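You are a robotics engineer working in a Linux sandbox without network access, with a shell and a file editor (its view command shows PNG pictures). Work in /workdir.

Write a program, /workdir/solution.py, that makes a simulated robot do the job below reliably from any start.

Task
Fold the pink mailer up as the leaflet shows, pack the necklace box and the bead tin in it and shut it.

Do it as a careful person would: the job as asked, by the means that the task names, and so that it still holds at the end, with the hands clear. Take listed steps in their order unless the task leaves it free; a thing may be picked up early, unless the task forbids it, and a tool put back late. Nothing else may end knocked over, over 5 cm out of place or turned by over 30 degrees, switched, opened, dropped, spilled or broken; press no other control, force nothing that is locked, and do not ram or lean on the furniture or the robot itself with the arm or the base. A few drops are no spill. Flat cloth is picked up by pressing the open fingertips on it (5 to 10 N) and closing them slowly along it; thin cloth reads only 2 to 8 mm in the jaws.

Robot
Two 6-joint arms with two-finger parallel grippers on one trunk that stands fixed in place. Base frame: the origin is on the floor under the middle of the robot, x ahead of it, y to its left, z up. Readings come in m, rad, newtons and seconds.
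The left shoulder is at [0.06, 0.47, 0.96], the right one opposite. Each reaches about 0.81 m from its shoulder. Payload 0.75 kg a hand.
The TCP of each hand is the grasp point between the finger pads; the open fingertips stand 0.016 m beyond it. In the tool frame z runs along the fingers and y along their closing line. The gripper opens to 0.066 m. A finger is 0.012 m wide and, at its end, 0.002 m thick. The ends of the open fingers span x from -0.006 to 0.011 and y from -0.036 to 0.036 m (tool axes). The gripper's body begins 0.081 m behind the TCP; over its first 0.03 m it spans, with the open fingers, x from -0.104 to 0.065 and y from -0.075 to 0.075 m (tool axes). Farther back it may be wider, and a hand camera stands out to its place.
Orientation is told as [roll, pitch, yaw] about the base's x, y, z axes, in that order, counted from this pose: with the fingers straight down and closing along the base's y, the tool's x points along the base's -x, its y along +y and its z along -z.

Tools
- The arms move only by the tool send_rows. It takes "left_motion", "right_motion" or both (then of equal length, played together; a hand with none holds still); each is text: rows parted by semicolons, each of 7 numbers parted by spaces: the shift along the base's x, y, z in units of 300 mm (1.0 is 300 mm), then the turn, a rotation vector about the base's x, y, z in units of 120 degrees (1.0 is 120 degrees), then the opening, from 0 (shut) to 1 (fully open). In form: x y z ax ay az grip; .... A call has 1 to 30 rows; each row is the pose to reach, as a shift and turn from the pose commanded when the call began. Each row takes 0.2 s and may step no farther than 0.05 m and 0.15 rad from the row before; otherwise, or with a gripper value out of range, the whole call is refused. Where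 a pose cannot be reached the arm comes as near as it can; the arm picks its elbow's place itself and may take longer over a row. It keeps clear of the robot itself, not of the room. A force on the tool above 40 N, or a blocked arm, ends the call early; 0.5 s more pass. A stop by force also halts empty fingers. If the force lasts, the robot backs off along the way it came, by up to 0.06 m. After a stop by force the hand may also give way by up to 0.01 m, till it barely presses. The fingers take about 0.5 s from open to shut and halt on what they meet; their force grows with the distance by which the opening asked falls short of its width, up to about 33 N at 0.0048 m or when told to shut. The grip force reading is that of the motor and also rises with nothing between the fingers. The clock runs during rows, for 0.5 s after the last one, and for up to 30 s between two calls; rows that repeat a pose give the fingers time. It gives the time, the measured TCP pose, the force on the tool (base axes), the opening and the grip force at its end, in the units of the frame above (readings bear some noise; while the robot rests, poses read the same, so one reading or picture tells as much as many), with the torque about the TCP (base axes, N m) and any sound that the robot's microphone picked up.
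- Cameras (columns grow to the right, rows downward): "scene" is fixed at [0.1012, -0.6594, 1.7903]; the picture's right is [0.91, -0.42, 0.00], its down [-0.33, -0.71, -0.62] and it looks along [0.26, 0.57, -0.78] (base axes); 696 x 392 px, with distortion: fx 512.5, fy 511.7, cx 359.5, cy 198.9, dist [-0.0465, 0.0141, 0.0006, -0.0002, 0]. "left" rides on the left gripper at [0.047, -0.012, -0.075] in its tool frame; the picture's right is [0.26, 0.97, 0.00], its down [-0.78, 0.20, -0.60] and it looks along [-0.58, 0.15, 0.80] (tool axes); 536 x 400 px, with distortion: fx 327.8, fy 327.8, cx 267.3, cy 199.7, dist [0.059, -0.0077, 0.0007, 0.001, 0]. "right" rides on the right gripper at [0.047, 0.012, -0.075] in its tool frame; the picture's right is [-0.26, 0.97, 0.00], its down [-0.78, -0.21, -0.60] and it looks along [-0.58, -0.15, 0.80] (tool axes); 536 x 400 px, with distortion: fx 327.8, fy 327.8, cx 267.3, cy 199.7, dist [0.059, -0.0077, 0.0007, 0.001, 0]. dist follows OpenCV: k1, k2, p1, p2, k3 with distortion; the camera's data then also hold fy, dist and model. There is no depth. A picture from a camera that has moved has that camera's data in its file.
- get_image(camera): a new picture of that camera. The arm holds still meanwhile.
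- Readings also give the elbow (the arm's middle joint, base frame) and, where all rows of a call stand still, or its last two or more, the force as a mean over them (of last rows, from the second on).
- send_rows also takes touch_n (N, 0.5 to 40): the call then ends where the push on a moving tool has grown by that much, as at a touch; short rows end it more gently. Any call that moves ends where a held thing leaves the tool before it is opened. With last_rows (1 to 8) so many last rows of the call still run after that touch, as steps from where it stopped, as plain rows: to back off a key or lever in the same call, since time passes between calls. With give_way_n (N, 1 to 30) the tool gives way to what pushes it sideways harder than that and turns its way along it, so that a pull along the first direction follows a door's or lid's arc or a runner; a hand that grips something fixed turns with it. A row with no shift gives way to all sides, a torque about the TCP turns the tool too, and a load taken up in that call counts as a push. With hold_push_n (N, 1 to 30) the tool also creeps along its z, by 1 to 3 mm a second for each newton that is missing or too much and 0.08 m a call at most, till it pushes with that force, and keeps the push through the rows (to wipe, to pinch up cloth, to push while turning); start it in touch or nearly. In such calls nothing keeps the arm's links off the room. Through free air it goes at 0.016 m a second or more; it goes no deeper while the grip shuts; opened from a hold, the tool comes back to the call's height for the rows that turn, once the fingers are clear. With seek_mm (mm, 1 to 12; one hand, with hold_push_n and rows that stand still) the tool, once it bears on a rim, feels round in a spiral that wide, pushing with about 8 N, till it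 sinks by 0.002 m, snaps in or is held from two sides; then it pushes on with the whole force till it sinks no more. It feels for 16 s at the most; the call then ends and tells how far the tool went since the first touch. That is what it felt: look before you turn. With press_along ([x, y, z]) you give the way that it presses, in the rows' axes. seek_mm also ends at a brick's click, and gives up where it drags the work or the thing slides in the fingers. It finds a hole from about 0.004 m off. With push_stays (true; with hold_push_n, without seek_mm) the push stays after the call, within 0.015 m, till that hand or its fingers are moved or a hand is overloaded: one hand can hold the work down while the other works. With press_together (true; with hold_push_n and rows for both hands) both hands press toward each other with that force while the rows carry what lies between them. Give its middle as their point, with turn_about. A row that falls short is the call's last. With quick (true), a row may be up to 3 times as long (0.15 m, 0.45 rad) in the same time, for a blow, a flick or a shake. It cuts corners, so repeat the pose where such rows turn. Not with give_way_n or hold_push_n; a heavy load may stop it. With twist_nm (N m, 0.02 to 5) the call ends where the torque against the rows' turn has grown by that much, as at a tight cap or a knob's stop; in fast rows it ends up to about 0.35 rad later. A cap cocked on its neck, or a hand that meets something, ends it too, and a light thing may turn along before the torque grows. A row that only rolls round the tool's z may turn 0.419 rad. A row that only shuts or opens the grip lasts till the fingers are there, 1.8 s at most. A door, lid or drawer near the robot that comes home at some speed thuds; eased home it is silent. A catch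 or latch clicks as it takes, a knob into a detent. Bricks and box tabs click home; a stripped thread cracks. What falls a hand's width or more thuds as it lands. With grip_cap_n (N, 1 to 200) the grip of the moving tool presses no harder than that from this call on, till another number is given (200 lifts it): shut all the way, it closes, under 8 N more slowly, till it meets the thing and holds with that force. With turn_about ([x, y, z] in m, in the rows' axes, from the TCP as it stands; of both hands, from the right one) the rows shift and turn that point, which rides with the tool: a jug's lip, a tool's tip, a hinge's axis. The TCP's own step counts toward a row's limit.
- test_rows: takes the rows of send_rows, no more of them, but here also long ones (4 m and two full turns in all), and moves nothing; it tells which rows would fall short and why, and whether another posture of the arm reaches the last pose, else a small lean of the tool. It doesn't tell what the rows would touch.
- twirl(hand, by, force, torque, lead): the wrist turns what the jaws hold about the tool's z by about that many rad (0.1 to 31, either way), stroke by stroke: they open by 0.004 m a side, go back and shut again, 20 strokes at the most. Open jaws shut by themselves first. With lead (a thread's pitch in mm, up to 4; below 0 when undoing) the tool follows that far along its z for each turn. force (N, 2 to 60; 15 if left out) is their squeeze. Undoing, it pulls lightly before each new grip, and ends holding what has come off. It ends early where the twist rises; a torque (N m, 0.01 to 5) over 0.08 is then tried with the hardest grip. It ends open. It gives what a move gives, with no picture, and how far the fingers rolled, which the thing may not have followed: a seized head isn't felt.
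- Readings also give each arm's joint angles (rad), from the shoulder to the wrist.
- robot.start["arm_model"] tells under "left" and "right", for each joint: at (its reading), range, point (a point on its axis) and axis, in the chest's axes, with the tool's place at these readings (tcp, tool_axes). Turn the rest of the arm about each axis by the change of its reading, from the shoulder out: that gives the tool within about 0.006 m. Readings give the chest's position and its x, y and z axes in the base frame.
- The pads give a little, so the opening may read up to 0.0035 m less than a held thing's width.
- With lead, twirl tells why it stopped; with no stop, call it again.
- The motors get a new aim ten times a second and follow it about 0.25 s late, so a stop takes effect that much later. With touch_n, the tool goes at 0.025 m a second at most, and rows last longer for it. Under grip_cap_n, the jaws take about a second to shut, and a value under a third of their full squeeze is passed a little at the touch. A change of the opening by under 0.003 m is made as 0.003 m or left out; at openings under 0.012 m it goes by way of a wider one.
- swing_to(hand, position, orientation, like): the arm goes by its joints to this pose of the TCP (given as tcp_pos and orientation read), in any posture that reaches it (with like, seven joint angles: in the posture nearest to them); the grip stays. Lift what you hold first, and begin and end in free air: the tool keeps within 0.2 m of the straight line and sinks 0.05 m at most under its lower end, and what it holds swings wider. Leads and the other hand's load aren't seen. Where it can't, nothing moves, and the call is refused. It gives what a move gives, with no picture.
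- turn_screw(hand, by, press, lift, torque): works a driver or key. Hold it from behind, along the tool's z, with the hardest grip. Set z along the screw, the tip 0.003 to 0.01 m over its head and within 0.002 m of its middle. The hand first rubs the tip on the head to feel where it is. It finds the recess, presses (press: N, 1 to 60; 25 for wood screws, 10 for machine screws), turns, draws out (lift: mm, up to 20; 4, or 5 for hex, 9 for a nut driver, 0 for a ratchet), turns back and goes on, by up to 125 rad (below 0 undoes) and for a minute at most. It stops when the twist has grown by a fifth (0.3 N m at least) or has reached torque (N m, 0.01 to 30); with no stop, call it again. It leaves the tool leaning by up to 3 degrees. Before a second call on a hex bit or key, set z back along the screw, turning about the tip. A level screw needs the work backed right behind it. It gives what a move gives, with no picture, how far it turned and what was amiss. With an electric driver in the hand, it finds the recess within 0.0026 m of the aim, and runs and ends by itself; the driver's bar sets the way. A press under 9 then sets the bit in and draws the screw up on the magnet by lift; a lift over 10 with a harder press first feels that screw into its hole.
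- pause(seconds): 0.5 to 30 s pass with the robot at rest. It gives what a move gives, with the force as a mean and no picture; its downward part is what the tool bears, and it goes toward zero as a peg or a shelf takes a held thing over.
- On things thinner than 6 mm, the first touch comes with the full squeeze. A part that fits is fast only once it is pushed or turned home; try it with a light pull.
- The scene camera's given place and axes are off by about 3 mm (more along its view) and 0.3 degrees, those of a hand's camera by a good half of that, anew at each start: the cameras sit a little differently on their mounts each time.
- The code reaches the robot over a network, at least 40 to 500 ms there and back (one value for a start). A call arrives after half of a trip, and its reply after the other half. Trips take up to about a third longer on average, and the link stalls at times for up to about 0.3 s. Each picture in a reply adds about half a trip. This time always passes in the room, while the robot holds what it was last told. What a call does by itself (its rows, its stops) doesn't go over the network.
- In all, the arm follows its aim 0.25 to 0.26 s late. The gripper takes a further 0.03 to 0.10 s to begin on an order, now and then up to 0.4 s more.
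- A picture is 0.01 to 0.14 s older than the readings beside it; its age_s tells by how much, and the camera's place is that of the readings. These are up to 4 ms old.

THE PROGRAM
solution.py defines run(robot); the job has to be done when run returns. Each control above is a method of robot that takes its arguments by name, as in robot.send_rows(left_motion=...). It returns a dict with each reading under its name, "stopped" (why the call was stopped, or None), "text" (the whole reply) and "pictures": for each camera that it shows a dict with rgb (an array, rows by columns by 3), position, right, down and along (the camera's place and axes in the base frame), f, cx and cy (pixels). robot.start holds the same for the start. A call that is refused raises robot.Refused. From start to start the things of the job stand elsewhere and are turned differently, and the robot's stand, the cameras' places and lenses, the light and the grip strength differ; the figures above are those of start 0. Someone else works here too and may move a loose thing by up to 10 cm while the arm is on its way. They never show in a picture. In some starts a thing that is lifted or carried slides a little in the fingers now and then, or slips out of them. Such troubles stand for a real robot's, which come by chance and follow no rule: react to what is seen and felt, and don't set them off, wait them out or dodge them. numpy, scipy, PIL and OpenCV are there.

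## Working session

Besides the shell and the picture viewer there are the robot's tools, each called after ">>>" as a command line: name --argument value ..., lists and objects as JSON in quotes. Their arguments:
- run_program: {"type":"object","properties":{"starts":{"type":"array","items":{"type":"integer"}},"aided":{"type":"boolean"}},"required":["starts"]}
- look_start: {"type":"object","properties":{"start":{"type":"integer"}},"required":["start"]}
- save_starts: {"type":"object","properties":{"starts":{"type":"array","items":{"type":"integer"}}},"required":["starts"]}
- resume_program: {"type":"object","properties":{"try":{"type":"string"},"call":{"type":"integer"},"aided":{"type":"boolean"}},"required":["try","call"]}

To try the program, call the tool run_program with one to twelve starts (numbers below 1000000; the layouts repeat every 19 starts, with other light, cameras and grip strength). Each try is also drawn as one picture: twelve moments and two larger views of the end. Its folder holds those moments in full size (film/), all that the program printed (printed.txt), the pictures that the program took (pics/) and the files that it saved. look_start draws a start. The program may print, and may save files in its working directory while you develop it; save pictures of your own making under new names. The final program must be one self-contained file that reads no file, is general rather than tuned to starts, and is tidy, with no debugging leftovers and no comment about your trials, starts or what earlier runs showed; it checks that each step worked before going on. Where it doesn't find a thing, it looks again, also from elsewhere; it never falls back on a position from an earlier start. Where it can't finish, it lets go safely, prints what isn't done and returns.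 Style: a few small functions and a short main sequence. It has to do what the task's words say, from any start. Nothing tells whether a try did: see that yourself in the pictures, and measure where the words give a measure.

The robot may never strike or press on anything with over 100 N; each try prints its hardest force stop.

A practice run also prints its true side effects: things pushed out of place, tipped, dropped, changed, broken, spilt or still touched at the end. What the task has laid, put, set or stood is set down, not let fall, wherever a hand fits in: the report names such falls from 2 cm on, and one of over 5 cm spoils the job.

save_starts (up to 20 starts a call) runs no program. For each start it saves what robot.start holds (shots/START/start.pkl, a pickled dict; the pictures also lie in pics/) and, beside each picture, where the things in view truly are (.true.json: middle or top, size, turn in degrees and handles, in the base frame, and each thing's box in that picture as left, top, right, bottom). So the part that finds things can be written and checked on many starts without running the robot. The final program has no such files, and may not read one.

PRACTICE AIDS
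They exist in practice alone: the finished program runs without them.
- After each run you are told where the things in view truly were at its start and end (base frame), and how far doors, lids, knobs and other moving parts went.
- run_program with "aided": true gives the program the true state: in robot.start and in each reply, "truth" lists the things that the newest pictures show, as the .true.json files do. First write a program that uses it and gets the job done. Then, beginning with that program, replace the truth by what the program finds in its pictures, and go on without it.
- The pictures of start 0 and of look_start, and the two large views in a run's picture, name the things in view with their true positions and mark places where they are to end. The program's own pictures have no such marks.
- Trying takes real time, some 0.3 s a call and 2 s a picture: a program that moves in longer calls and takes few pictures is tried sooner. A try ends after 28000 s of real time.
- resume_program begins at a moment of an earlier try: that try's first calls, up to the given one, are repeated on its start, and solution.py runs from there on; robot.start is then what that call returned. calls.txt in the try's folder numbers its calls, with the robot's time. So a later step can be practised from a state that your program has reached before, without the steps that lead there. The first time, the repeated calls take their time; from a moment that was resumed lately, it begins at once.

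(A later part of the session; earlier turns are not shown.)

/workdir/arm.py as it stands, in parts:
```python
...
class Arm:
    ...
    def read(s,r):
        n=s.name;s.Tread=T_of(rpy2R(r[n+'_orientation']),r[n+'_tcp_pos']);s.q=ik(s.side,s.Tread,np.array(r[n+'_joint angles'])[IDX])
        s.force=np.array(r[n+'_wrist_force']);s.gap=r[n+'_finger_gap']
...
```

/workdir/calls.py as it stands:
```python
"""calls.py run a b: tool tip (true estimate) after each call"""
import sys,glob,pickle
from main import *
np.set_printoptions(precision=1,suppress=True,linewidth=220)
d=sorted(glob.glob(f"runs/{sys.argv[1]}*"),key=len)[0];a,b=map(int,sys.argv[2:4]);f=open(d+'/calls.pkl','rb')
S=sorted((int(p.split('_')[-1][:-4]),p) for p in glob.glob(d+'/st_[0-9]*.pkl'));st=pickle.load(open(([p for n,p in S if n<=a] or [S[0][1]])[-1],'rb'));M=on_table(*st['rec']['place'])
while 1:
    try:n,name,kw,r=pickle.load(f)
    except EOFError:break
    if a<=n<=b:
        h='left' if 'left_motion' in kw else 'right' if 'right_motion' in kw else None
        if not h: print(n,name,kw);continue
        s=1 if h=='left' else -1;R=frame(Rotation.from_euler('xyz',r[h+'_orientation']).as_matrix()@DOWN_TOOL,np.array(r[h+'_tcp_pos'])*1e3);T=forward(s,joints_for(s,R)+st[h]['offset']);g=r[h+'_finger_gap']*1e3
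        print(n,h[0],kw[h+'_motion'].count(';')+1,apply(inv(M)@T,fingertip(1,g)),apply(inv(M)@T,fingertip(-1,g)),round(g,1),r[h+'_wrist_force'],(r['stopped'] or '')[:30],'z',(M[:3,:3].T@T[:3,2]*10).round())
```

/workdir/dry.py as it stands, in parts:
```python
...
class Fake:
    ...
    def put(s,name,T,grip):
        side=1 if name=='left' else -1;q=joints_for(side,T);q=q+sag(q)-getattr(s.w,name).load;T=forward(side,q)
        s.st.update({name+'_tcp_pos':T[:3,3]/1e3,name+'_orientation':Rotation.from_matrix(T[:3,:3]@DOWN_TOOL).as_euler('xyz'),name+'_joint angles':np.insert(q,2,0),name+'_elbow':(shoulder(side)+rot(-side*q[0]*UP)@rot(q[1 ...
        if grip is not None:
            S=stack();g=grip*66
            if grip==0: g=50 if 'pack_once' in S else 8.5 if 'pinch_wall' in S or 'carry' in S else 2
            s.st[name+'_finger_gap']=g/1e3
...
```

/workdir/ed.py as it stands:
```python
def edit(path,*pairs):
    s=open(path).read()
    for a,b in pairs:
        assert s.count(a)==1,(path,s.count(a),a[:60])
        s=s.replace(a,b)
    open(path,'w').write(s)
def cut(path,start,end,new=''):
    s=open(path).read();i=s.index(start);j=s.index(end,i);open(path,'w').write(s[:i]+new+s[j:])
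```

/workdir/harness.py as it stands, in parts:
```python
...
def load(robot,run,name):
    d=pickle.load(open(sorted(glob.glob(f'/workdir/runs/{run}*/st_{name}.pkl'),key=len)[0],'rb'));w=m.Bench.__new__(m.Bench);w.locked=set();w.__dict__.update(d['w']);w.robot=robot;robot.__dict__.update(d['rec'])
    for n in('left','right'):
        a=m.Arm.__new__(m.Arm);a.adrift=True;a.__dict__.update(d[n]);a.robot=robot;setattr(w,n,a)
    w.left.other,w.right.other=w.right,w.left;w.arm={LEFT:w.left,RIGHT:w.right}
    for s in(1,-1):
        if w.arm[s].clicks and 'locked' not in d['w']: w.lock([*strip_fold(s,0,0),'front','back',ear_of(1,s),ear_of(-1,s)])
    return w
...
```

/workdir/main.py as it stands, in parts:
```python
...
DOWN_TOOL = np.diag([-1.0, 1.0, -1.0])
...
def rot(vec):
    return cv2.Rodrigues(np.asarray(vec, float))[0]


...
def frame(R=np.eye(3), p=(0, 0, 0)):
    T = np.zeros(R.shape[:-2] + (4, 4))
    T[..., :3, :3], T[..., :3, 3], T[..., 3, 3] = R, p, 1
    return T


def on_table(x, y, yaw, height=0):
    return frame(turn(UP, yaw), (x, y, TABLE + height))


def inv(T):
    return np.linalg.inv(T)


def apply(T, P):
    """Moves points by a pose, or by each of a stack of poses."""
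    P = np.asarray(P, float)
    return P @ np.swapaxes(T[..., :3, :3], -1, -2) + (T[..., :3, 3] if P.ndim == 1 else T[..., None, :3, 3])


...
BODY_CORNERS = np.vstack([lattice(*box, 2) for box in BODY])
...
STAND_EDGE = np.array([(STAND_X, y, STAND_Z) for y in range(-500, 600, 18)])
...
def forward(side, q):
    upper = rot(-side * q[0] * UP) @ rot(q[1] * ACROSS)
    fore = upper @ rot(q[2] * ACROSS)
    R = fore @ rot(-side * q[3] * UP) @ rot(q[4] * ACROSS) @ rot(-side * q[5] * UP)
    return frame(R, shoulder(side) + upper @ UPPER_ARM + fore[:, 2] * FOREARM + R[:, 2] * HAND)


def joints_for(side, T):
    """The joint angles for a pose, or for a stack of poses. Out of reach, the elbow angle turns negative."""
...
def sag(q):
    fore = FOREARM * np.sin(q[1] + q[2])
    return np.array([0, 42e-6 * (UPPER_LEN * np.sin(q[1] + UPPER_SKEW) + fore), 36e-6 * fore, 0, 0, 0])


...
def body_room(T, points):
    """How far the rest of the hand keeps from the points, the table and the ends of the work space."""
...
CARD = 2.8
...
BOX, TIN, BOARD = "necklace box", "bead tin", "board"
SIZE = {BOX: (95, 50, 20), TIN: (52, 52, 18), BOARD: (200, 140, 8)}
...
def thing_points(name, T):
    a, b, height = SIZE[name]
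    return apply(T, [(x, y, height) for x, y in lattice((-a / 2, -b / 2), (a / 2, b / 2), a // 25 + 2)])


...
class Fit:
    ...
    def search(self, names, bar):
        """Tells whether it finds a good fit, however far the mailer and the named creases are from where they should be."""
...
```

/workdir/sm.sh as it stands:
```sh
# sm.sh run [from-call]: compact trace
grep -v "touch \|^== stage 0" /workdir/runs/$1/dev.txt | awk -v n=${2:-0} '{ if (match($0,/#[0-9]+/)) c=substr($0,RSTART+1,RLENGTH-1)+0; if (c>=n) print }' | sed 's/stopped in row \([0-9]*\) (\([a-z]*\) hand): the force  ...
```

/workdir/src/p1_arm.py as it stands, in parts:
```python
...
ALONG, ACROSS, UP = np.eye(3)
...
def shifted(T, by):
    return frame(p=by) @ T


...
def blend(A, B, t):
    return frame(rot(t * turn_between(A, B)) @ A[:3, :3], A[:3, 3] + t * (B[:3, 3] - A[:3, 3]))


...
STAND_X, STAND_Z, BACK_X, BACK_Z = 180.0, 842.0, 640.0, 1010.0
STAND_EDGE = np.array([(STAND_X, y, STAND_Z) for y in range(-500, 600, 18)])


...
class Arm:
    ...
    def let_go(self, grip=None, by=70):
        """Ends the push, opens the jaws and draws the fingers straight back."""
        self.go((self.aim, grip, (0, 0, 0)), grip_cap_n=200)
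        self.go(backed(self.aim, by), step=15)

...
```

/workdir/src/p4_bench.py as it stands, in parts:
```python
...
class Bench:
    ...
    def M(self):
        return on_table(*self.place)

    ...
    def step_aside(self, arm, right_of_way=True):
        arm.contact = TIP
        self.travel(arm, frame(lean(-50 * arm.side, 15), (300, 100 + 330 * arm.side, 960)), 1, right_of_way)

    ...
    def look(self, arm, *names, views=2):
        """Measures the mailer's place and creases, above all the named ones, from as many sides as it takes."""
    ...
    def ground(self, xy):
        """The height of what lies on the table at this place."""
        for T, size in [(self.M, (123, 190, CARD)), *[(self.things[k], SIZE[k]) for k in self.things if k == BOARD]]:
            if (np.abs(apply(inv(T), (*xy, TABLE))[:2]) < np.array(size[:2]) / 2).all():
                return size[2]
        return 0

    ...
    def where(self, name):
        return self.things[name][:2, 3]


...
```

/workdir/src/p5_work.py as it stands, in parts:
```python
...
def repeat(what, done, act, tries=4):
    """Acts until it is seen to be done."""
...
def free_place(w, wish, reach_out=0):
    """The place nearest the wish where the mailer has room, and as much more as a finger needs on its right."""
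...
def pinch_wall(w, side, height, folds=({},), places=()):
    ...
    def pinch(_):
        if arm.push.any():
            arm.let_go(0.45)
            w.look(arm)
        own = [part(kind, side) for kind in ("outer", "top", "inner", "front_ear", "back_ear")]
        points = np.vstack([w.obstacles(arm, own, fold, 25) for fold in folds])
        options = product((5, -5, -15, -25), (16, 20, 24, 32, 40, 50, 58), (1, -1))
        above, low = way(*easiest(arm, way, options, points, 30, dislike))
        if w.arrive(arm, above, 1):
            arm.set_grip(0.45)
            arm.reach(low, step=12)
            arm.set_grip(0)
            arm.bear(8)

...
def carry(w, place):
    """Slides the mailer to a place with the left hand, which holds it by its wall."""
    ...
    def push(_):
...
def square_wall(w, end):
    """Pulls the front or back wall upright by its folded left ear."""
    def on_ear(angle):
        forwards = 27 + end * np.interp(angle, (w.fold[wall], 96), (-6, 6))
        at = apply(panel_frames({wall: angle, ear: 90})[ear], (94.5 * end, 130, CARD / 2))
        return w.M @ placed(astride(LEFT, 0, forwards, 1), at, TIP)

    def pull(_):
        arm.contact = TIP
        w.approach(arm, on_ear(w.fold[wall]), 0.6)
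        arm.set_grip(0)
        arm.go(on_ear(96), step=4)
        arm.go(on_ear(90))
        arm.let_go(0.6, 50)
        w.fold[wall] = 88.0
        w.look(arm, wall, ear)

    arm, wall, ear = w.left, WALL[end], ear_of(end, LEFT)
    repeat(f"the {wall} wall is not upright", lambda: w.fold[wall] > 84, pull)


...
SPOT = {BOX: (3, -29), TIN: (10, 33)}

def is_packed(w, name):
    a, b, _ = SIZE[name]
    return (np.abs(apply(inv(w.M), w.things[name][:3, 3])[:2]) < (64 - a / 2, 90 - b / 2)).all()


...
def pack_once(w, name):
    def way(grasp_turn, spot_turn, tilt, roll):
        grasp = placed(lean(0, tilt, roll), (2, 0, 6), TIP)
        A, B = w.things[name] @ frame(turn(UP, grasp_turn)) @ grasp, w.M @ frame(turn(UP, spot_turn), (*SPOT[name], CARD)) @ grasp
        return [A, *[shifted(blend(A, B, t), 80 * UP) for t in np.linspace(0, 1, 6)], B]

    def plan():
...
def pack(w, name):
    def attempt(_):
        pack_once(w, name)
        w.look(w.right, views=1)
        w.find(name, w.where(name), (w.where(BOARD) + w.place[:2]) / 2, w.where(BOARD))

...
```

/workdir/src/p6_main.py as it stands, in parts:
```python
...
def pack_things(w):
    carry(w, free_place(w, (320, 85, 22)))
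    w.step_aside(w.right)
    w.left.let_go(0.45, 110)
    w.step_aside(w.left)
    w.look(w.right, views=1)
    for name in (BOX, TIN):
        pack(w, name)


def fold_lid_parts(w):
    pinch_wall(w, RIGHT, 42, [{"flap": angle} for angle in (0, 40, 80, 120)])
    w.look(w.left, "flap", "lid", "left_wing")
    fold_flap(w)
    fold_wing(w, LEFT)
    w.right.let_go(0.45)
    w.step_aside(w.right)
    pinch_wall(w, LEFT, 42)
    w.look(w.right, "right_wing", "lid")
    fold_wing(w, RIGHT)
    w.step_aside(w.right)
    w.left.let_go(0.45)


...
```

```bash
cd /workdir; cat > body.py <<'E'
"""body.py glob: the refused rows that 'would meet the robot's body': where the hand's parts were commanded"""
import sys,glob,pickle,re
from main import *
np.set_printoptions(precision=0,suppress=True,linewidth=220)
def RD(r,h): return frame(Rotation.from_euler('xyz',r[h+'_orientation']).as_matrix()@DOWN_TOOL,np.array(r[h+'_tcp_pos'])*1e3)
for d in sorted(glob.glob('runs/'+sys.argv[1])):
    E={int(l.split()[1]):l for l in open(d+'/dev.txt') if '!!' in l and ('out of reach' in l or 'stopped' in l)};f=open(d+'/calls.pkl','rb');sent={}
    while 1:
        try:n,name,kw,r=pickle.load(f)
        except EOFError:break
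        if name=='swing_to': sent[kw['hand']]=frame(Rotation.from_euler('xyz',kw['orientation']).as_matrix()@DOWN_TOOL,np.array(kw['position'])*1e3)
        if name!='send_rows': continue
        h='left' if 'left_motion' in kw else 'right';s=1 if h=='left' else -1
        if h not in sent: continue
        A=sent[h];Ts=[frame(rot(x[3:6]*np.radians(120))@A[:3,:3],A[:3,3]+x[:3]*300) for x in [np.array(t.split(),float) for t in kw[h+'_motion'].split(';')]];sent[h]=Ts[-1]
        if n in E:
            if "robot's body" in E[n]:
                T=Ts[int(re.search(r'row (\d+)',E[n])[1])-1];q=joints_for(s,T);C=apply(T,BODY_CORNERS);k=np.maximum(C[:,0]-180,C[:,2]-842).argmin()
                print(d[5:],n,h[0],'q',np.degrees(q),'tcp',T[:3,3],'z',T[:3,2]*10,'x',T[:3,0]*10,'room',body_room(T,STAND_EDGE).round(),'box',k//8,C[k],E[n][-32:-4])
            for g in ('left','right') if r['stopped'] else (h,): q=joints_for(1 if g=='left' else -1,RD(r,g));sent[g]=forward(1 if g=='left' else -1,q-sag(q))
E
python3 body.py '07[456]*'
```

```text
074_start11 982 l q [ 80.  39.  91. -50.  70.  35.] tcp [277.  57. 830.] z [ 7.  2. -7.] x [-3.  9.  0.] room -12.0 box 0 [165.  43. 830.] ort by 0.005 m and 0.052 rad
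074_start17 216 l q [   8.   35.  166.  147.   75. -129.] tcp [290. 331. 784.] z [ 6. -6. -5.] x [-8. -5. -4.] room -9.0 box 2 [178. 380. 794.] eant on something, up to 16 
074_start17 217 l q [   1.   32.  163.  134.   69. -129.] tcp [296. 334. 788.] z [ 5. -7. -5.] x [-9. -4. -4.] room 2.0 box 2 [187. 361. 835.] eant on something, up to 25 
074_start3 227 l q [  25.   33.  164.  163.   72. -128.] tcp [291. 299. 779.] z [ 6. -6. -6.] x [-8. -4. -4.] room -10.0 box 2 [178. 314. 825.] ort by 0.002 m and 0.122 rad
074_start3 228 l q [  18.   32.  163.  150.   68. -131.] tcp [288. 300. 781.] z [ 5. -7. -6.] x [-9. -3. -4.] room -1.0 box 2 [179. 328. 827.] ort by 0.005 m and 0.017 rad
074_start7 504 r q [  60.   42.  100.   67.   27. -101.] tcp [241.  14. 747.] z [-2.  6. -8.] x [ 2. -8. -6.] room -4.0 box 0 [176. -21. 836.] ort by 0.005 m and 0.017 rad
075_start15 481 l q [ 62.  19. 137. -56.  26. 121.] tcp [266. 231. 769.] z [ 4.  0. -9.] x [-9. -1. -4.] room -7.0 box 2 [165. 245. 835.] ort by 0.004 m and 0.017 rad
075_start2 514 l q [ 62.  16. 141. -60.  25. 125.] tcp [263. 250. 774.] z [ 4.  0. -9.] x [-9. -1. -4.] room -7.0 box 2 [173. 266. 809.] hort by 0.01 m and 0.017 rad
075_start2 666 l q [ 63.  16. 138. -58.  27. 124.] tcp [269. 233. 782.] z [ 4.  0. -9.] x [-9. -1. -4.] room -8.0 box 2 [179. 248. 815.] ort by 0.004 m and 0.017 rad
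075_start2 667 l q [ 63.  14. 140. -59.  26. 124.] tcp [265. 237. 788.] z [ 4. -0. -9.] x [-9. -1. -4.] room -12.0 box 2 [174. 254. 821.] ort by 0.004 m and 0.017 rad
075_start2 693 l q [ 88.   6. 131. -43.  55.  39.] tcp [180. 191. 865.] z [ 6.  1. -8.] x [-2. 10. -0.] room 47.0 box 0 [ 70. 193. 889.] ort by 0.005 m and 0.017 rad
075_start8 489 l q [ 61.  17. 139. -53.  26. 123.] tcp [263. 251. 771.] z [ 4.  1. -9.] x [-9. -2. -4.] room -7.0 box 2 [173. 258. 809.] short by 0.003 m and 0.0 rad
075_start8 655 l q [ 61.  15. 139. -54.  26. 123.] tcp [269. 240. 783.] z [ 4.  0. -9.] x [-9. -2. -4.] room -8.0 box 2 [179. 249. 818.] ort by 0.005 m and 0.017 rad
076_start21 476 l q [ 62.  16. 141. -61.  25. 126.] tcp [261. 249. 772.] z [ 4.  0. -9.] x [-9. -1. -4.] room -8.0 box 2 [172. 266. 807.] ort by 0.009 m and 0.017 rad
076_start21 636 l q [ 62.  15. 140. -61.  25. 126.] tcp [267. 243. 780.] z [ 4.  0. -9.] x [-9. -1. -4.] room -7.0 box 2 [177. 259. 813.] ort by 0.004 m and 0.017 rad
076_start21 637 l q [ 63.  17. 138. -59.  27. 125.] tcp [267. 235. 776.] z [ 4.  0. -9.] x [-9. -1. -4.] room -4.0 box 2 [176. 251. 810.] hort by 0.01 m and 0.017 rad
076_start21 638 l q [ 62.  16. 141. -61.  25. 125.] tcp [262. 247. 774.] z [ 4.  0. -9.] x [-9. -1. -4.] room -8.0 box 2 [172. 264. 809.] hort by 0.01 m and 0.035 rad
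076_start21 650 l q [ 62.  15. 141. -61.  25. 125.] tcp [265. 242. 781.] z [ 4.  0. -9.] x [-9. -1. -4.] room -9.0 box 2 [175. 260. 815.] ort by 0.005 m and 0.017 rad
076_start21 651 l q [ 63.  12. 141. -56.  28. 121.] tcp [259. 246. 794.] z [ 4.  0. -9.] x [-9. -1. -4.] room -11.0 box 2 [169. 263. 827.] ort by 0.018 m and 0.017 rad
076_start21 841 l q [ 60. -12. 144. -13.  72. -63.] tcp [168. 370. 886.] z [ 0.  4. -9.] x [6. 7. 3.] room 62.0 box 1 [117. 245. 925.] hort by 0.004 m and 0.07 rad
076_start21 842 l q [ 57. -13. 145.  -8.  72. -57.] tcp [155. 371. 885.] z [-1.  4. -9.] x [5. 8. 3.] room 70.0 box 0 [213. 280. 926.] hort by 0.007 m and 0.14 rad
076_start21 843 l q [ 57. -12. 144.  -9.  72. -58.] tcp [158. 372. 883.] z [-1.  4. -9.] x [5. 8. 3.] room 67.0 box 0 [213. 277. 922.] ort by 0.007 m and 0.105 rad
076_start25 862 l q [ 79.  40.  87. -43.  73.  40.] tcp [270.  57. 827.] z [ 6.  3. -7.] x [-5.  9. -1.] room -6.0 box 0 [163.  24. 836.] ort by 0.003 m and 0.035 rad
076_start26 649 l q [ 68.  22. 127. -42.  35. 124.] tcp [257. 193. 773.] z [ 4.  1. -9.] x [-9. -3. -4.] room -14.0 box 2 [166. 189. 809.] ort by 0.012 m and 0.017 rad
076_start26 692 l q [ 68.  21. 127. -43.  36. 124.] tcp [261. 187. 781.] z [ 4.  1. -9.] x [-9. -3. -4.] room -10.0 box 2 [170. 185. 816.] ort by 0.005 m and 0.017 rad
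076_start26 944 l q [ 81.  39.  88. -47.  72.  40.] tcp [267.  53. 834.] z [ 7.  2. -7.] x [-4.  9. -1.] room -4.0 box 0 [157.  28. 838.] ort by 0.004 m and 0.017 rad
076_start32 573 r q [  69.   63.   49.    6.   17. -136.] tcp [311. 214. 806.] z [ 2.  7. -6.] x [9. 1. 5.] room 3.0 box 1 [189. 148. 824.] ort by 0.014 m and 0.087 rad
076_start32 827 r q [  78.   72.   22.  -28.   64. -134.] tcp [290. 177. 812.] z [ 5.  3. -8.] x [6. 5. 6.] room -14.0 box 1 [166. 112. 824.] ort by 0.015 m and 0.035 rad
076_start32 828 r q [  78.   72.   22.  -28.   64. -135.] tcp [285. 177. 812.] z [ 5.  3. -8.] x [6. 6. 6.] room -18.0 box 1 [162. 110. 824.] ort by 0.021 m and 0.052 rad
076_start32 955 l q [-19.   6. 173. 103.  89.  10.] tcp [255. 331. 951.] z [ 5. -8. -0.] x [ 1.  1. 10.] room 4.0 box 1 [186. 454. 845.] hort by 0.02 m and 0.052 rad
076_start32 956 l q [-19.   6. 173. 103.  89.  10.] tcp [255. 330. 951.] z [ 5. -8. -0.] x [ 1.  1. 10.] room 4.0 box 1 [186. 453. 845.] ort by 0.023 m and 0.052 rad
076_start32 957 l q [-22.   4. 172. 102.  91.  13.] tcp [265. 343. 962.] z [ 6. -8.  0.] x [ 1.  1. 10.] room 11.0 box 1 [193. 459. 851.] ort by 0.003 m and 0.017 rad
076_start34 594 l q [ 67.  23. 127. -45.  33. 118.] tcp [264. 189. 771.] z [ 4.  1. -9.] x [-9. -2. -4.] room -6.0 box 2 [174. 196. 807.] ort by 0.004 m and 0.017 rad
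076_start34 643 l q [ 67.  21. 126. -45.  33. 119.] tcp [269. 180. 782.] z [ 4.  0. -9.] x [-9. -2. -4.] room -7.0 box 2 [178. 188. 816.] short by 0.004 m and 0.0 rad
```

```bash
cd /workdir; n=$(grep "stage 6" runs/076_start20/dev.txt | sed 's/.*#\([0-9]*\).*/\1/'); sh sm.sh 076_start20 $n 170; echo; sh sm.sh 076_start28 170 170
```

```text
 spot #826 bead tin True [313. 134. 743.] [-0.7 2.6 -0.2] -56
== stage 6 the flap and the wings #826 real2243
pinch_wall #826 -1 42
 see #846 l2 M318,101,31 e[0.4 2.9 -0.2] lid:0(0) flap:0(-1) Lw:-0(-1) 
fold_flap #846 t1862
swing_by_grip #846 left flap 145
 see #865 l2 M317,101,30 e[1.5 3.8 0.6] lid:-1(-2) flap:85(87) Lw:-12(-12) 
fold_wing #865 1
swing_by_grip #865 left left_wing 70
 see #879 l1 M316,100,31 plan[3. 5. -0.] e[3.4 4.6 -0.3] lid:-0(-1) Lw:37(36) 
 see #899 l2 M317,100,30 plan[2. 5. 1.] e[0.5 3.4 0.3] lid:-1(-3) flap:85(87) Lw:95(95) 
pinch_wall #906 1 42
 see #925 r2 M318,99,30 plan[-1. 4. 0.] e[2.4 4. 0.5] lid:-1(-2) Rw:1(1) 
fold_wing #925 -1
swing_by_grip #925 right right_wing 70
 see #941 r1 M318,98,30 plan[2. 5. 0.] e[3. 5. 0.] lid:-0(-2) Rw:1?(39) 
 see #958 r2 M317,99,30 plan[4. 4. 0.] e[0.6 3.7 -0.3] lid:0(0) flap:85(85) Rw:91(91) 
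== stage 7 shutting the lid #961 real2754
 see #972 l2 M316,99,30 e[1.6 3.7 -0.3] lid:0(0) flap:85(85) AGAIN
 see #975 l3 M316,99,30 e[1.1 2.1 0. ] 
shut_lid #975 t2195
 see #997 l2 M314,95,30 plan[3. 6. 0.] e[1.5 3.4 0.1] lid:69(70) flap:103(113)* AGAIN
 see #1002 l3 M314,95,30 e[1.5 2.8 0.1] flap:103(113)* 
 see #1025 l2 M313,92,30 plan[3. 6. 0.] e[1.2 2.5 -0.2] lid:69(70) flap:103(113)* AGAIN
 see #1030 l3 M313,92,30 e[2.2 2.4 -0.3] flap:103(112)* 
 see #1048 l2 M312,89,29 plan[3. 5. 1.] e[1. 1.5 0.6] lid:69(71) flap:103(115)* AGAIN
 see #1053 l3 M312,89,29 e[0.9 1.9 0.6] flap:103(114)* 
 see #1074 l2 M311,87,29 e[1. 0.9 0.3] lid:69(70) flap:103(115)* AGAIN
 see #1079 l3 M311,87,29 e[0.8 0.9 0.4] flap:103(115)* 
== end FAIL shutting the lid: the lid is not shut #1079 real3025
 peek end #1080 M[311. 87. 29.] tilt0 front:89.6 back:91.2? lid:69.2 flap:103.2 Lfe:89.5? Lbe:89.6? Lo:89.6 Lt:91.5 Li:87.8 Lw:94.8 Rfe:89.5 Rbe:89.5? Ro:89.6 Rt:91.9 Ri:

 see #194 l1 M413,139,-5 e[-1.2 -3.4 -0.5] Lfe:20(20) 
 see #220 l2 M413,140,-5 plan[-1. -4. -0.] e[-0.4 -4.1 -0.5] front:90(90) Lfe:3(4) Rfe:-21(-20) 
== stage 3 the left side #220 real482
fold_ear #220 -1 1
 see #233 l2 M413,140,-5 plan[-0. -4. -0.] e[-0.8 -4.7 -0.3] front:80(80) Lfe:80(80) 
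 see #248 l2 M412,140,-5 plan[0. -5. -0.] e[0.1 -4.2 -0.4] front:76(75) Lfe:97(97) 
fold_ear #248 1 1
 see #267 l2 M412,140,-5 plan[0. -4. -0.] e[0.5 -4.6 -0.5] back:77(77) Lbe:60(61) Lw:0(0) 
 see #289 l2 M412,140,-5 plan[1. -5. -0.] e[0.2 -5. -0.3] back:77?(65) Lbe:89(90) Lw:0(0) 
square_wall #289 1
 see #305 l2 M411,140,-5 plan[1. -5. -0.] e[-0.8 -5.5 -0.2] back:77?(82) Lbe:89(91) 
 see #324 l2 M411,140,-5 plan[-1. -5. -0.] e[-1.2 -5.5 -0.1] back:77?(84) Lbe:89(89) 
 see #343 l2 M410,140,-5 plan[-0. -6. -0.] e[-0.7 -5.5 0.1] back:77?(84) Lbe:89(89) 
 see #361 l2 M410,140,-5 plan[-1. -6. 0.] e[-0.8 -5.7 -0. ] back:77?(84) Lbe:89(89) 
== end FAIL the left side: the back wall is not upright #361 real884
 peek end #362 M[410. 140. -5.] tilt0 front:76.5 back:76.9? Lfe:96.8 Lbe:88.9? Rfe:-20.3 Rbe:-5.3
```

```bash
cd /workdir; for d in runs/07[456]*; do echo ${d##*_} $(grep -o " \(back\|front\):[-0-9?]*([-0-9]*)\|^square_wall\|^roll_in\|stage 3" $d/dev.txt | tr -d '\n' | sed 's/roll_in.*roll_in.*roll_in.*/ RRR/; s/roll_in.*//; s/square_wall/ SQ/g; s/stage 3.*SQ\(.*\)SQ/ | SQ\1SQ/; s/back/b/g; s/front/f/g'); done | cut -c1-120; cp runs/076_start20/film/11* /tmp/e.png; ls runs/076_start20/pics | tail -12 | tr '\n' ' '
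```

```text
start11 b:85(85) f:89(90) | SQ b:82(82) b:85(86) SQ f:88(89)
start12 b:87(86) f:89(88) | SQ b:82(83) b:86(86) SQ f:89(89)
start17 b:85(85) f:93(92) f:93(92) | SQ b:86(87) SQ f:86(86)
start3 b:86(85) f:91(92) | SQ b:81(81) b:86(86) SQ f:88(88) RRR
start4 b:85(85) f:91(91) | SQ b:85(85) SQ f:89(90)
start6 b:84(84) f:90(90)stage 3 f:80(80) b:64(64) b:64(63) b:48(48) SQ b:64(63) b:64(63) b:64(64) b:64(64) b:64(63) b:64
start7 b:87(86) f:92(91) | SQ b:84(84) SQ f:88(90)
start9 b:85(84) f:91(90) | SQ b:81(80) b:85(85) SQ f:90(89)
start0 b:85(85) f:90(90) | SQ b:80(80) b:85(85) SQ f:90(90)
start1 b:86(87) f:91(91) | SQ b:83(83) b:87(86) SQ f:89(89)
start13 b:86(86) f:89(90) | SQ b:85(84) SQ f:88(89)
start14 b:88(87) f:90(90) | SQ b:70?(82) b:70?(86) SQ f:89(89)
start15 b:85(85) f:88(88) | SQ b:85(85) SQ f:88(88)
start16 b:86(87) f:90(89) | SQ b:82(82) b:87(86) SQ f:88(89)
start2 b:87(87) f:90(92) | SQ b:84(83) b:85(86) SQ f:89(90)
start8 b:86(86) f:90(90) | SQ b:82(82) b:86(87) SQ f:90(90)
start20 b:86(86) f:89(89) | SQ b:80(80) b:86(85) SQ f:89(89)
start21 b:87(87) f:90(90) | SQ b:83(82) b:87(86) SQ f:89(88)
start25 b:86(87) f:89(91) | SQ b:82(83) b:86(86) SQ f:89(90)
start26 b:86(86) f:90(90) | SQ b:83(83) b:83?(86) SQ f:89(89)
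start28 b:84(84) f:90(90)stage 3 f:80(80) f:76(75) b:77(77) b:77?(65) SQ b:77?(82) b:77?(84) b:77?(84) b:77?(84)
start32 b:84(84) f:89(88) | SQ b:65?(85) SQ f:89(89)
start34 b:87(87) f:89(89) | SQ b:84(84) SQ f:89(89)
start36 b:86(86) f:90(89) | SQ b:83(82) b:86(85) SQ f:89(90)
941_left.json 941_left.png 958_left.json 958_left.png 962_left.json 962_left.png 976_left.json 976_left.png 985_right.json 985_right.png 988_right.json 988_right.png 
```

```bash
cd /workdir; python3 calls.py 075_start14 870 886 | cut -c1-150; echo; python3 calls.py 076_start20 976 990 | cut -c1-150; python3 - <<'E'
import cv2,glob,numpy as np
f=sorted(glob.glob('runs/076_start20/pics/*_left.png'),key=lambda p:int(p.split('/')[-1].split('_')[0]))[-4:]
print(f)
I=[cv2.imread(p) for p in f];cv2.imwrite('v/a.png',np.vstack([np.hstack(I[:2]),np.hstack(I[2:])]))
E
```

```text
870 l 1 [ 75.8  98.5 217.8] [ 13.4 120.4 217.9] 66.1 [-3.8, 1.3, -3.4]  z [ -1.  -3. -10.]
871 l 1 [ 77.9  98.  219.1] [ 15.5 119.9 218.6] 66.1 [-1.9, -0.1, -3.6]  z [ -1.  -3. -10.]
872 l 1 [ 78.6  97.8 220.1] [ 15.9 118.7 219.5] 66.1 [0.8, 0.4, -4.1]  z [ -1.  -3. -10.]
873 get_image {'camera': 'left'}
874 l 21 [132.1  14.7 228.1] [133.7  78.2 210. ] 66.1 [-9.5, 4.7, -1.8]  z [-2. -3. -9.]
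875 l 1 [132.4  15.3 227.7] [134.2  78.9 209.8] 66.1 [-5.7, 2.0, -0.3]  z [-2. -3. -9.]
876 get_image {'camera': 'left'}
877 l 30 [100.   20.2 290. ] [ 80.6  -0.3 349.7] 66.1 [-16.8, 6.0, -3.4]  z [-9. -2. -4.]
878 l 6 [108.6  -8.1 180.9] [ 66.6  -5.6 231.9] 66.1 [-14.2, 7.6, 0.1]  z [-8.  0. -6.]
879 l 1 [108.5  -9.1 178.1] [ 66.5  -6.4 229. ] 66.1 [-0.3, 0.1, 3.2]  z [-8.  0. -6.]
880 get_image {'camera': 'left'}
881 l 2 [ 70.5  -7.9 139.9] [ 27.6  -7.2 190.2] 66.1 [16.1, -10.0, -2.2]  z [-8.  0. -6.]
882 l 1 [ 70.7  -7.4 145.9] [ 27.5  -7.  196. ] 66.1 [15.3, -10.3, -1.6]  z [-8.  0. -7.]
883 l 29 [-31.5  -5.1  90.3] [-49.2  -5.   72. ] 25.5 [-1.6, 5.5, 1.6] stopped in row 29 (left hand): z [ 7. -0. -7.]
884 l 1 [-32.3  -5.9  92.1] [-50.   -6.1  73.8] 25.5 [-0.8, 5.4, 2.1]  z [ 7. -0. -7.]
885 l 12 [-27.2  -7.6  91.4] [-83.3  -7.9  76.7] 58.0 [0.7, -1.7, -3.2]  z [  3.  -0. -10.]
886 l 8 [-30.8  -7.4  70. ] [-89.8  -7.5  54.4] 61.0 [-0.8, 3.0, 5.4]  z [  3.  -0. -10.]

976 l 18 [109.5   2.9 178.4] [ 68.1   3.6 229.1] 65.5 [1.8, -0.9, 3.5]  z [-8.  0. -6.]
977 l 1 [110.9   0.9 176.8] [ 69.1   1.5 227.3] 65.5 [-12.8, 6.5, -0.1]  z [-8. -0. -6.]
978 l 1 [110.9   1.6 178.1] [ 69.3   1.9 228.7] 65.5 [-8.2, 4.3, -2.6]  z [-8.  0. -6.]
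979 get_image {'camera': 'left'}
980 l 2 [ 72.1   1.7 143.7] [ 29.3   1.4 193.3] 65.5 [12.7, -7.9, -2.1]  z [-8.  0. -7.]
981 l 1 [ 72.2   1.  146. ] [ 29.2   1.  195.4] 65.5 [13.1, -7.7, -2.3]  z [-8. -0. -7.]
982 l 29 [-29.8   0.2  89.2] [-47.9  -0.1  71.4] 25.4 [-0.3, 8.9, 3.8]  z [ 7.  0. -7.]
983 l 12 [-22.6  -0.1  84.4] [-79.6  -1.   70.6] 58.6 [4.4, -9.9, -0.7]  z [  2.  -0. -10.]
984 l 8 [-24.5  -0.4  75.4] [-81.8  -1.2  61.1] 59.0 [-1.3, 2.0, 22.8]  z [  2.  -0. -10.]
985 l 3 [-24.4  -0.4  75.3] [-82.1  -1.3  60.8] 59.5 [-5.3, 10.4, 29.8]  z [  2.  -0. -10.]
986 pause {'seconds': 12}
987 l 3 [-25.4  -2.4  75.8] [-82.4  -3.6  61.5] 58.8 [-0.9, 5.5, 9.4]  z [  2.  -0. -10.]
988 l 5 [-48.4   2.1 126.4] [-105.     1.7  112.8] 58.3 [-0.3, 0.3, -5.3]  z [  2.  -0. -10.]
989 l 7 [-82.1  51.  175. ] [-140.1   27.7  153.9] 66.0 [0.8, 1.1, -5.4]  z [ 3.  2. -9.]
990 l 1 [-82.3  50.4 174.6] [-140.    27.1  152.7] 66.0 [-3.0, 11.1, -1.0]  z [ 3.  2. -9.]
['runs/076_start20/pics/1119_left.png', 'runs/076_start20/pics/1136_left.png', 'runs/076_start20/pics/1140_left.png', 'runs/076_start20/pics/1145_left.png']
```

View /workdir/v/a.png

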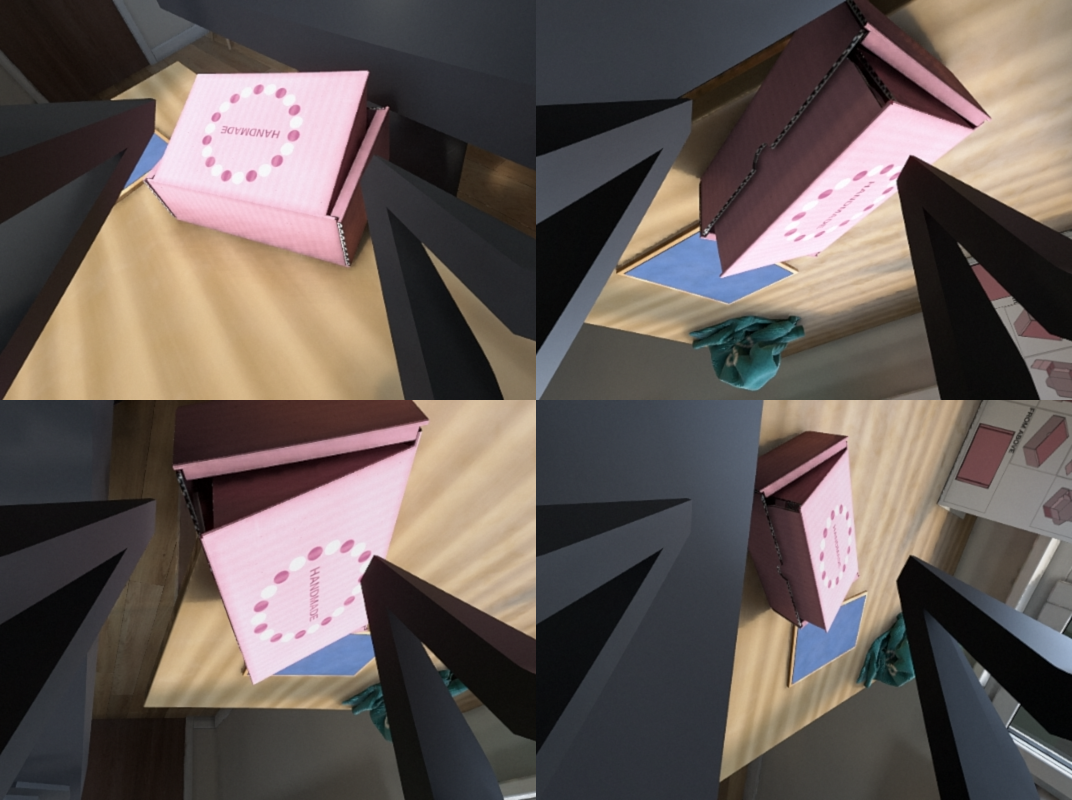

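```bash
cd /workdir; cat > items.py <<'E'
"""items.py glob: true places of the packed things in the mailer's frame, at each notice"""
from harness import *
import sys
for d in sorted(glob.glob('runs/'+sys.argv[1])):
    out=[]
    for k in('s6','s7'):
        try: st=pickle.load(open(f'{d}/st_{k}.pkl','rb'))
        except OSError: continue
        r=st['rec'];M=on_table(*r['place'])
        out+=[k]+[f"{n[-3:]}{X[:2,3].round()}"+(f"{(np.degrees(np.arctan2(X[1,0],X[0,0]))+90)%180-90:.0f}" if n==BOX else '')+'?'*(r['when']['M']-r['when'][n]>25) for n in(BOX,TIN) for X in [inv(M)@r['things'][n]]]
    if out: print(d[5:],*out)
E
python3 items.py '07[456]*'; n=$(grep "stage 5" runs/076_start20/dev.txt | sed 's/.*#\([0-9]*\).*/\1/'); sh sm.sh 076_start20 $n 170 | head -22
```

```text
074_start11 s6 box[  6. -31.]0 tin[11. 36.] s7 box[  5. -31.]-1 tin[10. 37.]
074_start3 s6 box[ -1. -34.]-2 tin[ 7. 33.] s7 box[ -1. -34.]-1 tin[ 7. 34.]
074_start7 s6 box[ -4. -36.]-7 tin[ 9. 38.] s7 box[ -2. -36.]-7 tin[ 9. 37.]
074_start9 s6 box[  8. -32.]-2 tin[23. 31.]
075_start0 s6 box[  3. -37.]-2 tin[12. 34.] s7 box[  2. -37.]-3 tin[11. 34.]
075_start14 s6 box[  7. -30.]2 tin[11. 36.] s7 box[  7. -30.]1 tin[12. 36.]
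075_start8 s6 box[  3. -34.]0 tin[22. 35.] s7 box[  5. -34.]0 tin[23. 37.]
076_start20 s6 box[ -8. -41.]-8 tin[13. 31.] s7 box[ -8. -39.]-8 tin[13. 32.]
076_start21 s6 box[  2. -30.]3 tin[13. 38.]
076_start25 s6 box[  9. -42.]9 tin[10. 33.] s7 box[  8. -41.]9 tin[ 9. 33.]
076_start26 s6 box[  6. -31.]-1 tin[ 9. 35.] s7 box[  7. -30.]0 tin[ 7. 35.]
076_start32 s6 box[ -4. -34.]1 tin[ 9. 30.]
076_start36 s6 box[  4. -35.]-3 tin[11. 31.] s7 box[  2. -35.]-3 tin[10. 31.]
== stage 5 packing #721 real2069
carry #721 [320. 95. 22.]
pinch_wall #725 1 18
 see #739 r2 M323,92,23 plan[-2. 5. 0.] e[0.6 4. 0.3] 
 see #753 r1 M323,92,23 e[1.2 2.8 0.4] 
 spot #758 necklace box True [506. -120. 748.] [0.6 6.9 0. ] 1
pack_once #758 necklace box
 spot #763 necklace box True [506. -120. 748.] [5.6 4.9 0. ] -2
 see #788 r1 M318,101,31 plan[6. -6. -8.] e[1.3 2. -0.7] 
 spot #794 necklace box True [332. 62. 743.] [0.5 2.4 -0.2] 1
 spot #797 bead tin True [403. -131. 748.] [3.6 5.9 0. ] -6
pack_once #797 bead tin
 spot #802 bead tin True [403. -131. 748.] [3.6 4.9 0. ] -6
 see #823 r1 M318,101,31 e[1.2 3.5 -0.5] 
 spot #826 bead tin True [313. 134. 743.] [-0.7 2.6 -0.2] -56
== stage 6 the flap and the wings #826 real2243
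pinch_wall #826 -1 42
 see #846 l2 M318,101,31 e[0.4 2.9 -0.2] lid:0(0) flap:0(-1) Lw:-0(-1) 
fold_flap #846 t1862
swing_by_grip #846 left flap 145
 see #865 l2 M317,101,30 e[1.5 3.8 0.6] lid:-1(-2) flap:85(87) Lw:-12(-12) 
fold_wing #865 1
```

```bash
cd /workdir; python3 - <<'E'
from ed import *
P1,P4,P5,P6=['src/'+n for n in('p1_arm.py','p4_bench.py','p5_work.py','p6_main.py')]
edit(P1,("""STAND_EDGE = np.array([(STAND_X, y, STAND_Z) for y in range(-500, 600, 18)])
""","""STAND = np.array([(STAND_X, y, STAND_Z) for y in range(-500, 600, 18)]
                 + [(60 + 100 * np.cos(a), y + 100 * np.sin(a), z)  # the feet of the arms
                    for y in (470, -470) for a in np.radians(range(-110, 111, 20)) for z in (860, 900, 940, 980)])
"""))
for p in (P1,P4,P5,P6,'dry.py','body.py'):
    s=open(p).read().replace('STAND_EDGE','STAND');open(p,'w').write(s)
edit(P5,("(16, 20, 24, 32, 40, 50, 58), (1, -1))","(0, 8, 16, 24, 32, 40, 50, 58), (1, -1))"),
("""    repeat(f"the {wall} wall is not upright", lambda: w.fold[wall] > 84, pull)
""","""    good_enough = iter((85, 84, 82, 81, 80))
    repeat(f"the {wall} wall is not upright", lambda: w.fold[wall] > next(good_enough), pull)
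"""),
("""def is_packed(w, name):
    a, b, _ = SIZE[name]
    return (np.abs(apply(inv(w.M), w.things[name][:3, 3])[:2]) < (64 - a / 2, 90 - b / 2)).all()
""",'''def set_out(w):
    """Leaves the mailer where both hands reach into it, and the hands free."""
    place = free_place(w, (322, 85, 22))
    if w.left.push.any() or (np.abs(w.place - place) > (20, 30, 9)).any():
        carry(w, place)
        w.step_aside(w.right)
        w.left.let_go(0.45, 110)
        w.step_aside(w.left)
        w.look(w.right, views=1)


def is_packed(w, name):
    """Whether the thing lies in the mailer, clear of where the flap and the wings will come down."""
    T = inv(w.M) @ w.things[name]
    u, v, _ = thing_points(name, T if name == BOX else frame(p=T[:3, 3])).T
    return -53 < u.min() and u.max() < 66 and np.abs(v).max() < 77
'''),
("""        return [A, *[shifted(blend(A, B, t), 80 * UP) for t in np.linspace(0, 1, 6)], B]
""","""        round_wing = B if w.ground(w.where(name)) == CARD else shifted(B, -(200 + SPOT[name][1]) * w.M[:3, 1])
        across = [blend(A, round_wing, t) for t in np.linspace(0, 1, 4)] + [blend(round_wing, B, t) for t in (0.35, 0.7, 1)]
        return [A, *[shifted(T, 80 * UP) for T in across], B]
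"""),
("""    def attempt(_):
        pack_once(w, name)
""","""    def attempt(_):
        set_out(w)
        pack_once(w, name)
"""))
cut(P6,"    carry(w, free_place(w, (320, 85, 22)))","    for name in (BOX, TIN)","    set_out(w)\n")
edit(P6,("def fold_lid_parts(w):\n","def fold_lid_parts(w):\n    set_out(w)\n"))
edit('dry.py',("g=50 if 'pack_once' in S else 8.5 if 'pinch_wall' in S or 'carry' in S else 2","g=50 if 'pack_once' in S else 8.5 if 'pinch_wall' in S or 'carry' in S else 2"))
E
sh build.sh; (V=1 python3 dry.py 2 > /tmp/d0.txt 2>&1 &) ; V=1 python3 dry.py 13 > /tmp/d1.txt 2>&1; sleep 8; for f in /tmp/d0.txt /tmp/d1.txt; do grep -v "^   \(pry\|grip_from\|hold_flat\|press_top\|fold_wing\|shut\)" $f | cut -c1-700; done
```

```text
   raise_side left (74, 45, 0, 1) cost 5+-7 slack 0.59 body 29 stand 49 finger 41
   roll_in left (24, 1) cost 26+0 slack 0.16 body 7 stand 57 finger 47
   repeat left (-15, 0, -1) cost 3+1 slack 0.31 body 16 stand 101 finger 25
   raise_side right (64, 45, 0, -1) cost 5+-5 slack 0.48 body 22 stand 49 finger 39
   roll_in right (28, -1) cost 22+0 slack 0.33 body 11 stand 23 finger 41
   pack_once right (0, 0, 14, 180) cost 16+1 slack 0.20 body 15 stand 17 finger 5
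   pack_once right (0, 0, 14, 180) cost 16+1 slack 0.20 body 15 stand 17 finger 5
   pack_once right (210, 0, 26, 0) cost 87+1 slack 0.05 body 1 stand 3 finger -2
   pack_once right (210, 0, 26, 0) cost 87+1 slack 0.05 body 1 stand 3 finger -2
   repeat right (-25, 24, 1) cost 6+1 slack 0.53 body 10 stand 10 finger 7
   swing_by_grip left (0, -1) cost 15+0 slack 0.42 body 46 stand 46 finger 53
   swing_by_grip left (195, 55, 1) cost 49+0 slack 0.20 body 33 stand 63 finger -1
   repeat left (75, 180) cost 1+-25 slack 0.41 body 19 stand 19 finger 24
   repeat left (-25, 16, -1) cost 58+1 slack 0.64 body -2 stand 11 finger 13
   swing_by_grip right (195, 55, -1) cost 21+0 slack 0.41 body 33 stand 110 finger -1
   repeat right (75, 0) cost 4+-25 slack 0.18 body 52 stand 59 finger 24
   repeat left (-1,) cost 130+0 slack 0.26 body -12 stand -12 finger 18
2 ok 591 t1648 cpu86 [319, 153, 0] [418, 131, -3] [418, 131, -3] [302, 110, 17] [322, 85, 22]
    l travel fold_ear/travel 4.51; l travel pinch_wall/travel 1.73; l slack q4 shut_lid/travel -0.0; l body shut_lid -2.81;
   raise_side left (74, 45, 0, 1) cost 3+-7 slack 0.48 body 29 stand 49 finger 41
   roll_in left (24, 1) cost 154+0 slack -0.04 body 7 stand 57 finger 47
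   repeat left (-5, 16, 1) cost 94+26 slack 0.17 body -7 stand 81 finger 25
   raise_side right (64, 55, 12, 1) cost 9+-1 slack 0.18 body 39 stand 39 finger 47
   roll_in right (34, -1) cost 23+0 slack 0.17 body 22 stand 22 finger 37
   pack_once right (0, 0, 20, 180) cost 25+1 slack 0.08 body 11 stand 11 finger 5
   pack_once right (0, 0, 20, 180) cost 25+1 slack 0.08 body 11 stand 11 finger 5
   pack_once right (180, 20, 32, 180) cost 134+2 slack 0.04 body -5 stand -5 finger -4
   pack_once right (180, 20, 32, 180) cost 134+2 slack 0.04 body -5 stand -5 finger -4
   repeat right (-25, 24, 1) cost 5+1 slack 0.43 body 11 stand 12 finger 7
   swing_by_grip left (0, -1) cost 15+0 slack 0.36 body 45 stand 45 finger 53
   swing_by_grip left (195, 55, 1) cost 50+0 slack 0.17 body 33 stand 62 finger -1
   repeat left (75, 180) cost 1+-25 slack 0.38 body 19 stand 19 finger 24
   repeat left (-25, 16, -1) cost 58+1 slack 0.57 body -2 stand 11 finger 13
   swing_by_grip right (175, 55, -1) cost 20+0 slack 0.26 body 29 stand 100 finger -1
   repeat right (65, 0) cost 7+-22 slack 0.15 body 39 stand 77 finger 21
   repeat left (-1,) cost 131+0 slack 0.28 body -12 stand -12 finger 18
13 ok 588 t1632 cpu83 [316, 259, 0] [426, 320, -3] [426, 320, -3] [302, 170, 17] [322, 125, 22]
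    l slack q4 fold_ear/sweep_ear/look -0.0; l slack q4 fold_ear/travel -0.0; l slack q4 square_wall -0.04; l slack q4 fold_side_wall/roll_in -0.04; l travel pinch_wall/travel -7.17; r slack q1 fold_ear/sweep_ear -0.17; r slack q2 fold_ear/sweep_ear -0.21; r slack q1 fold_ear -0.2; l body fold_side_wall/carry -0.56; l body set_out/carry 0.17; r travel pack/pack_once/travel -14.71; r body pack/pack_once/set_down -3.1; r body pack/pack_once -3.1; l slack q4 shut_lid/travel -0.0; l body shut_lid -4.5;
```

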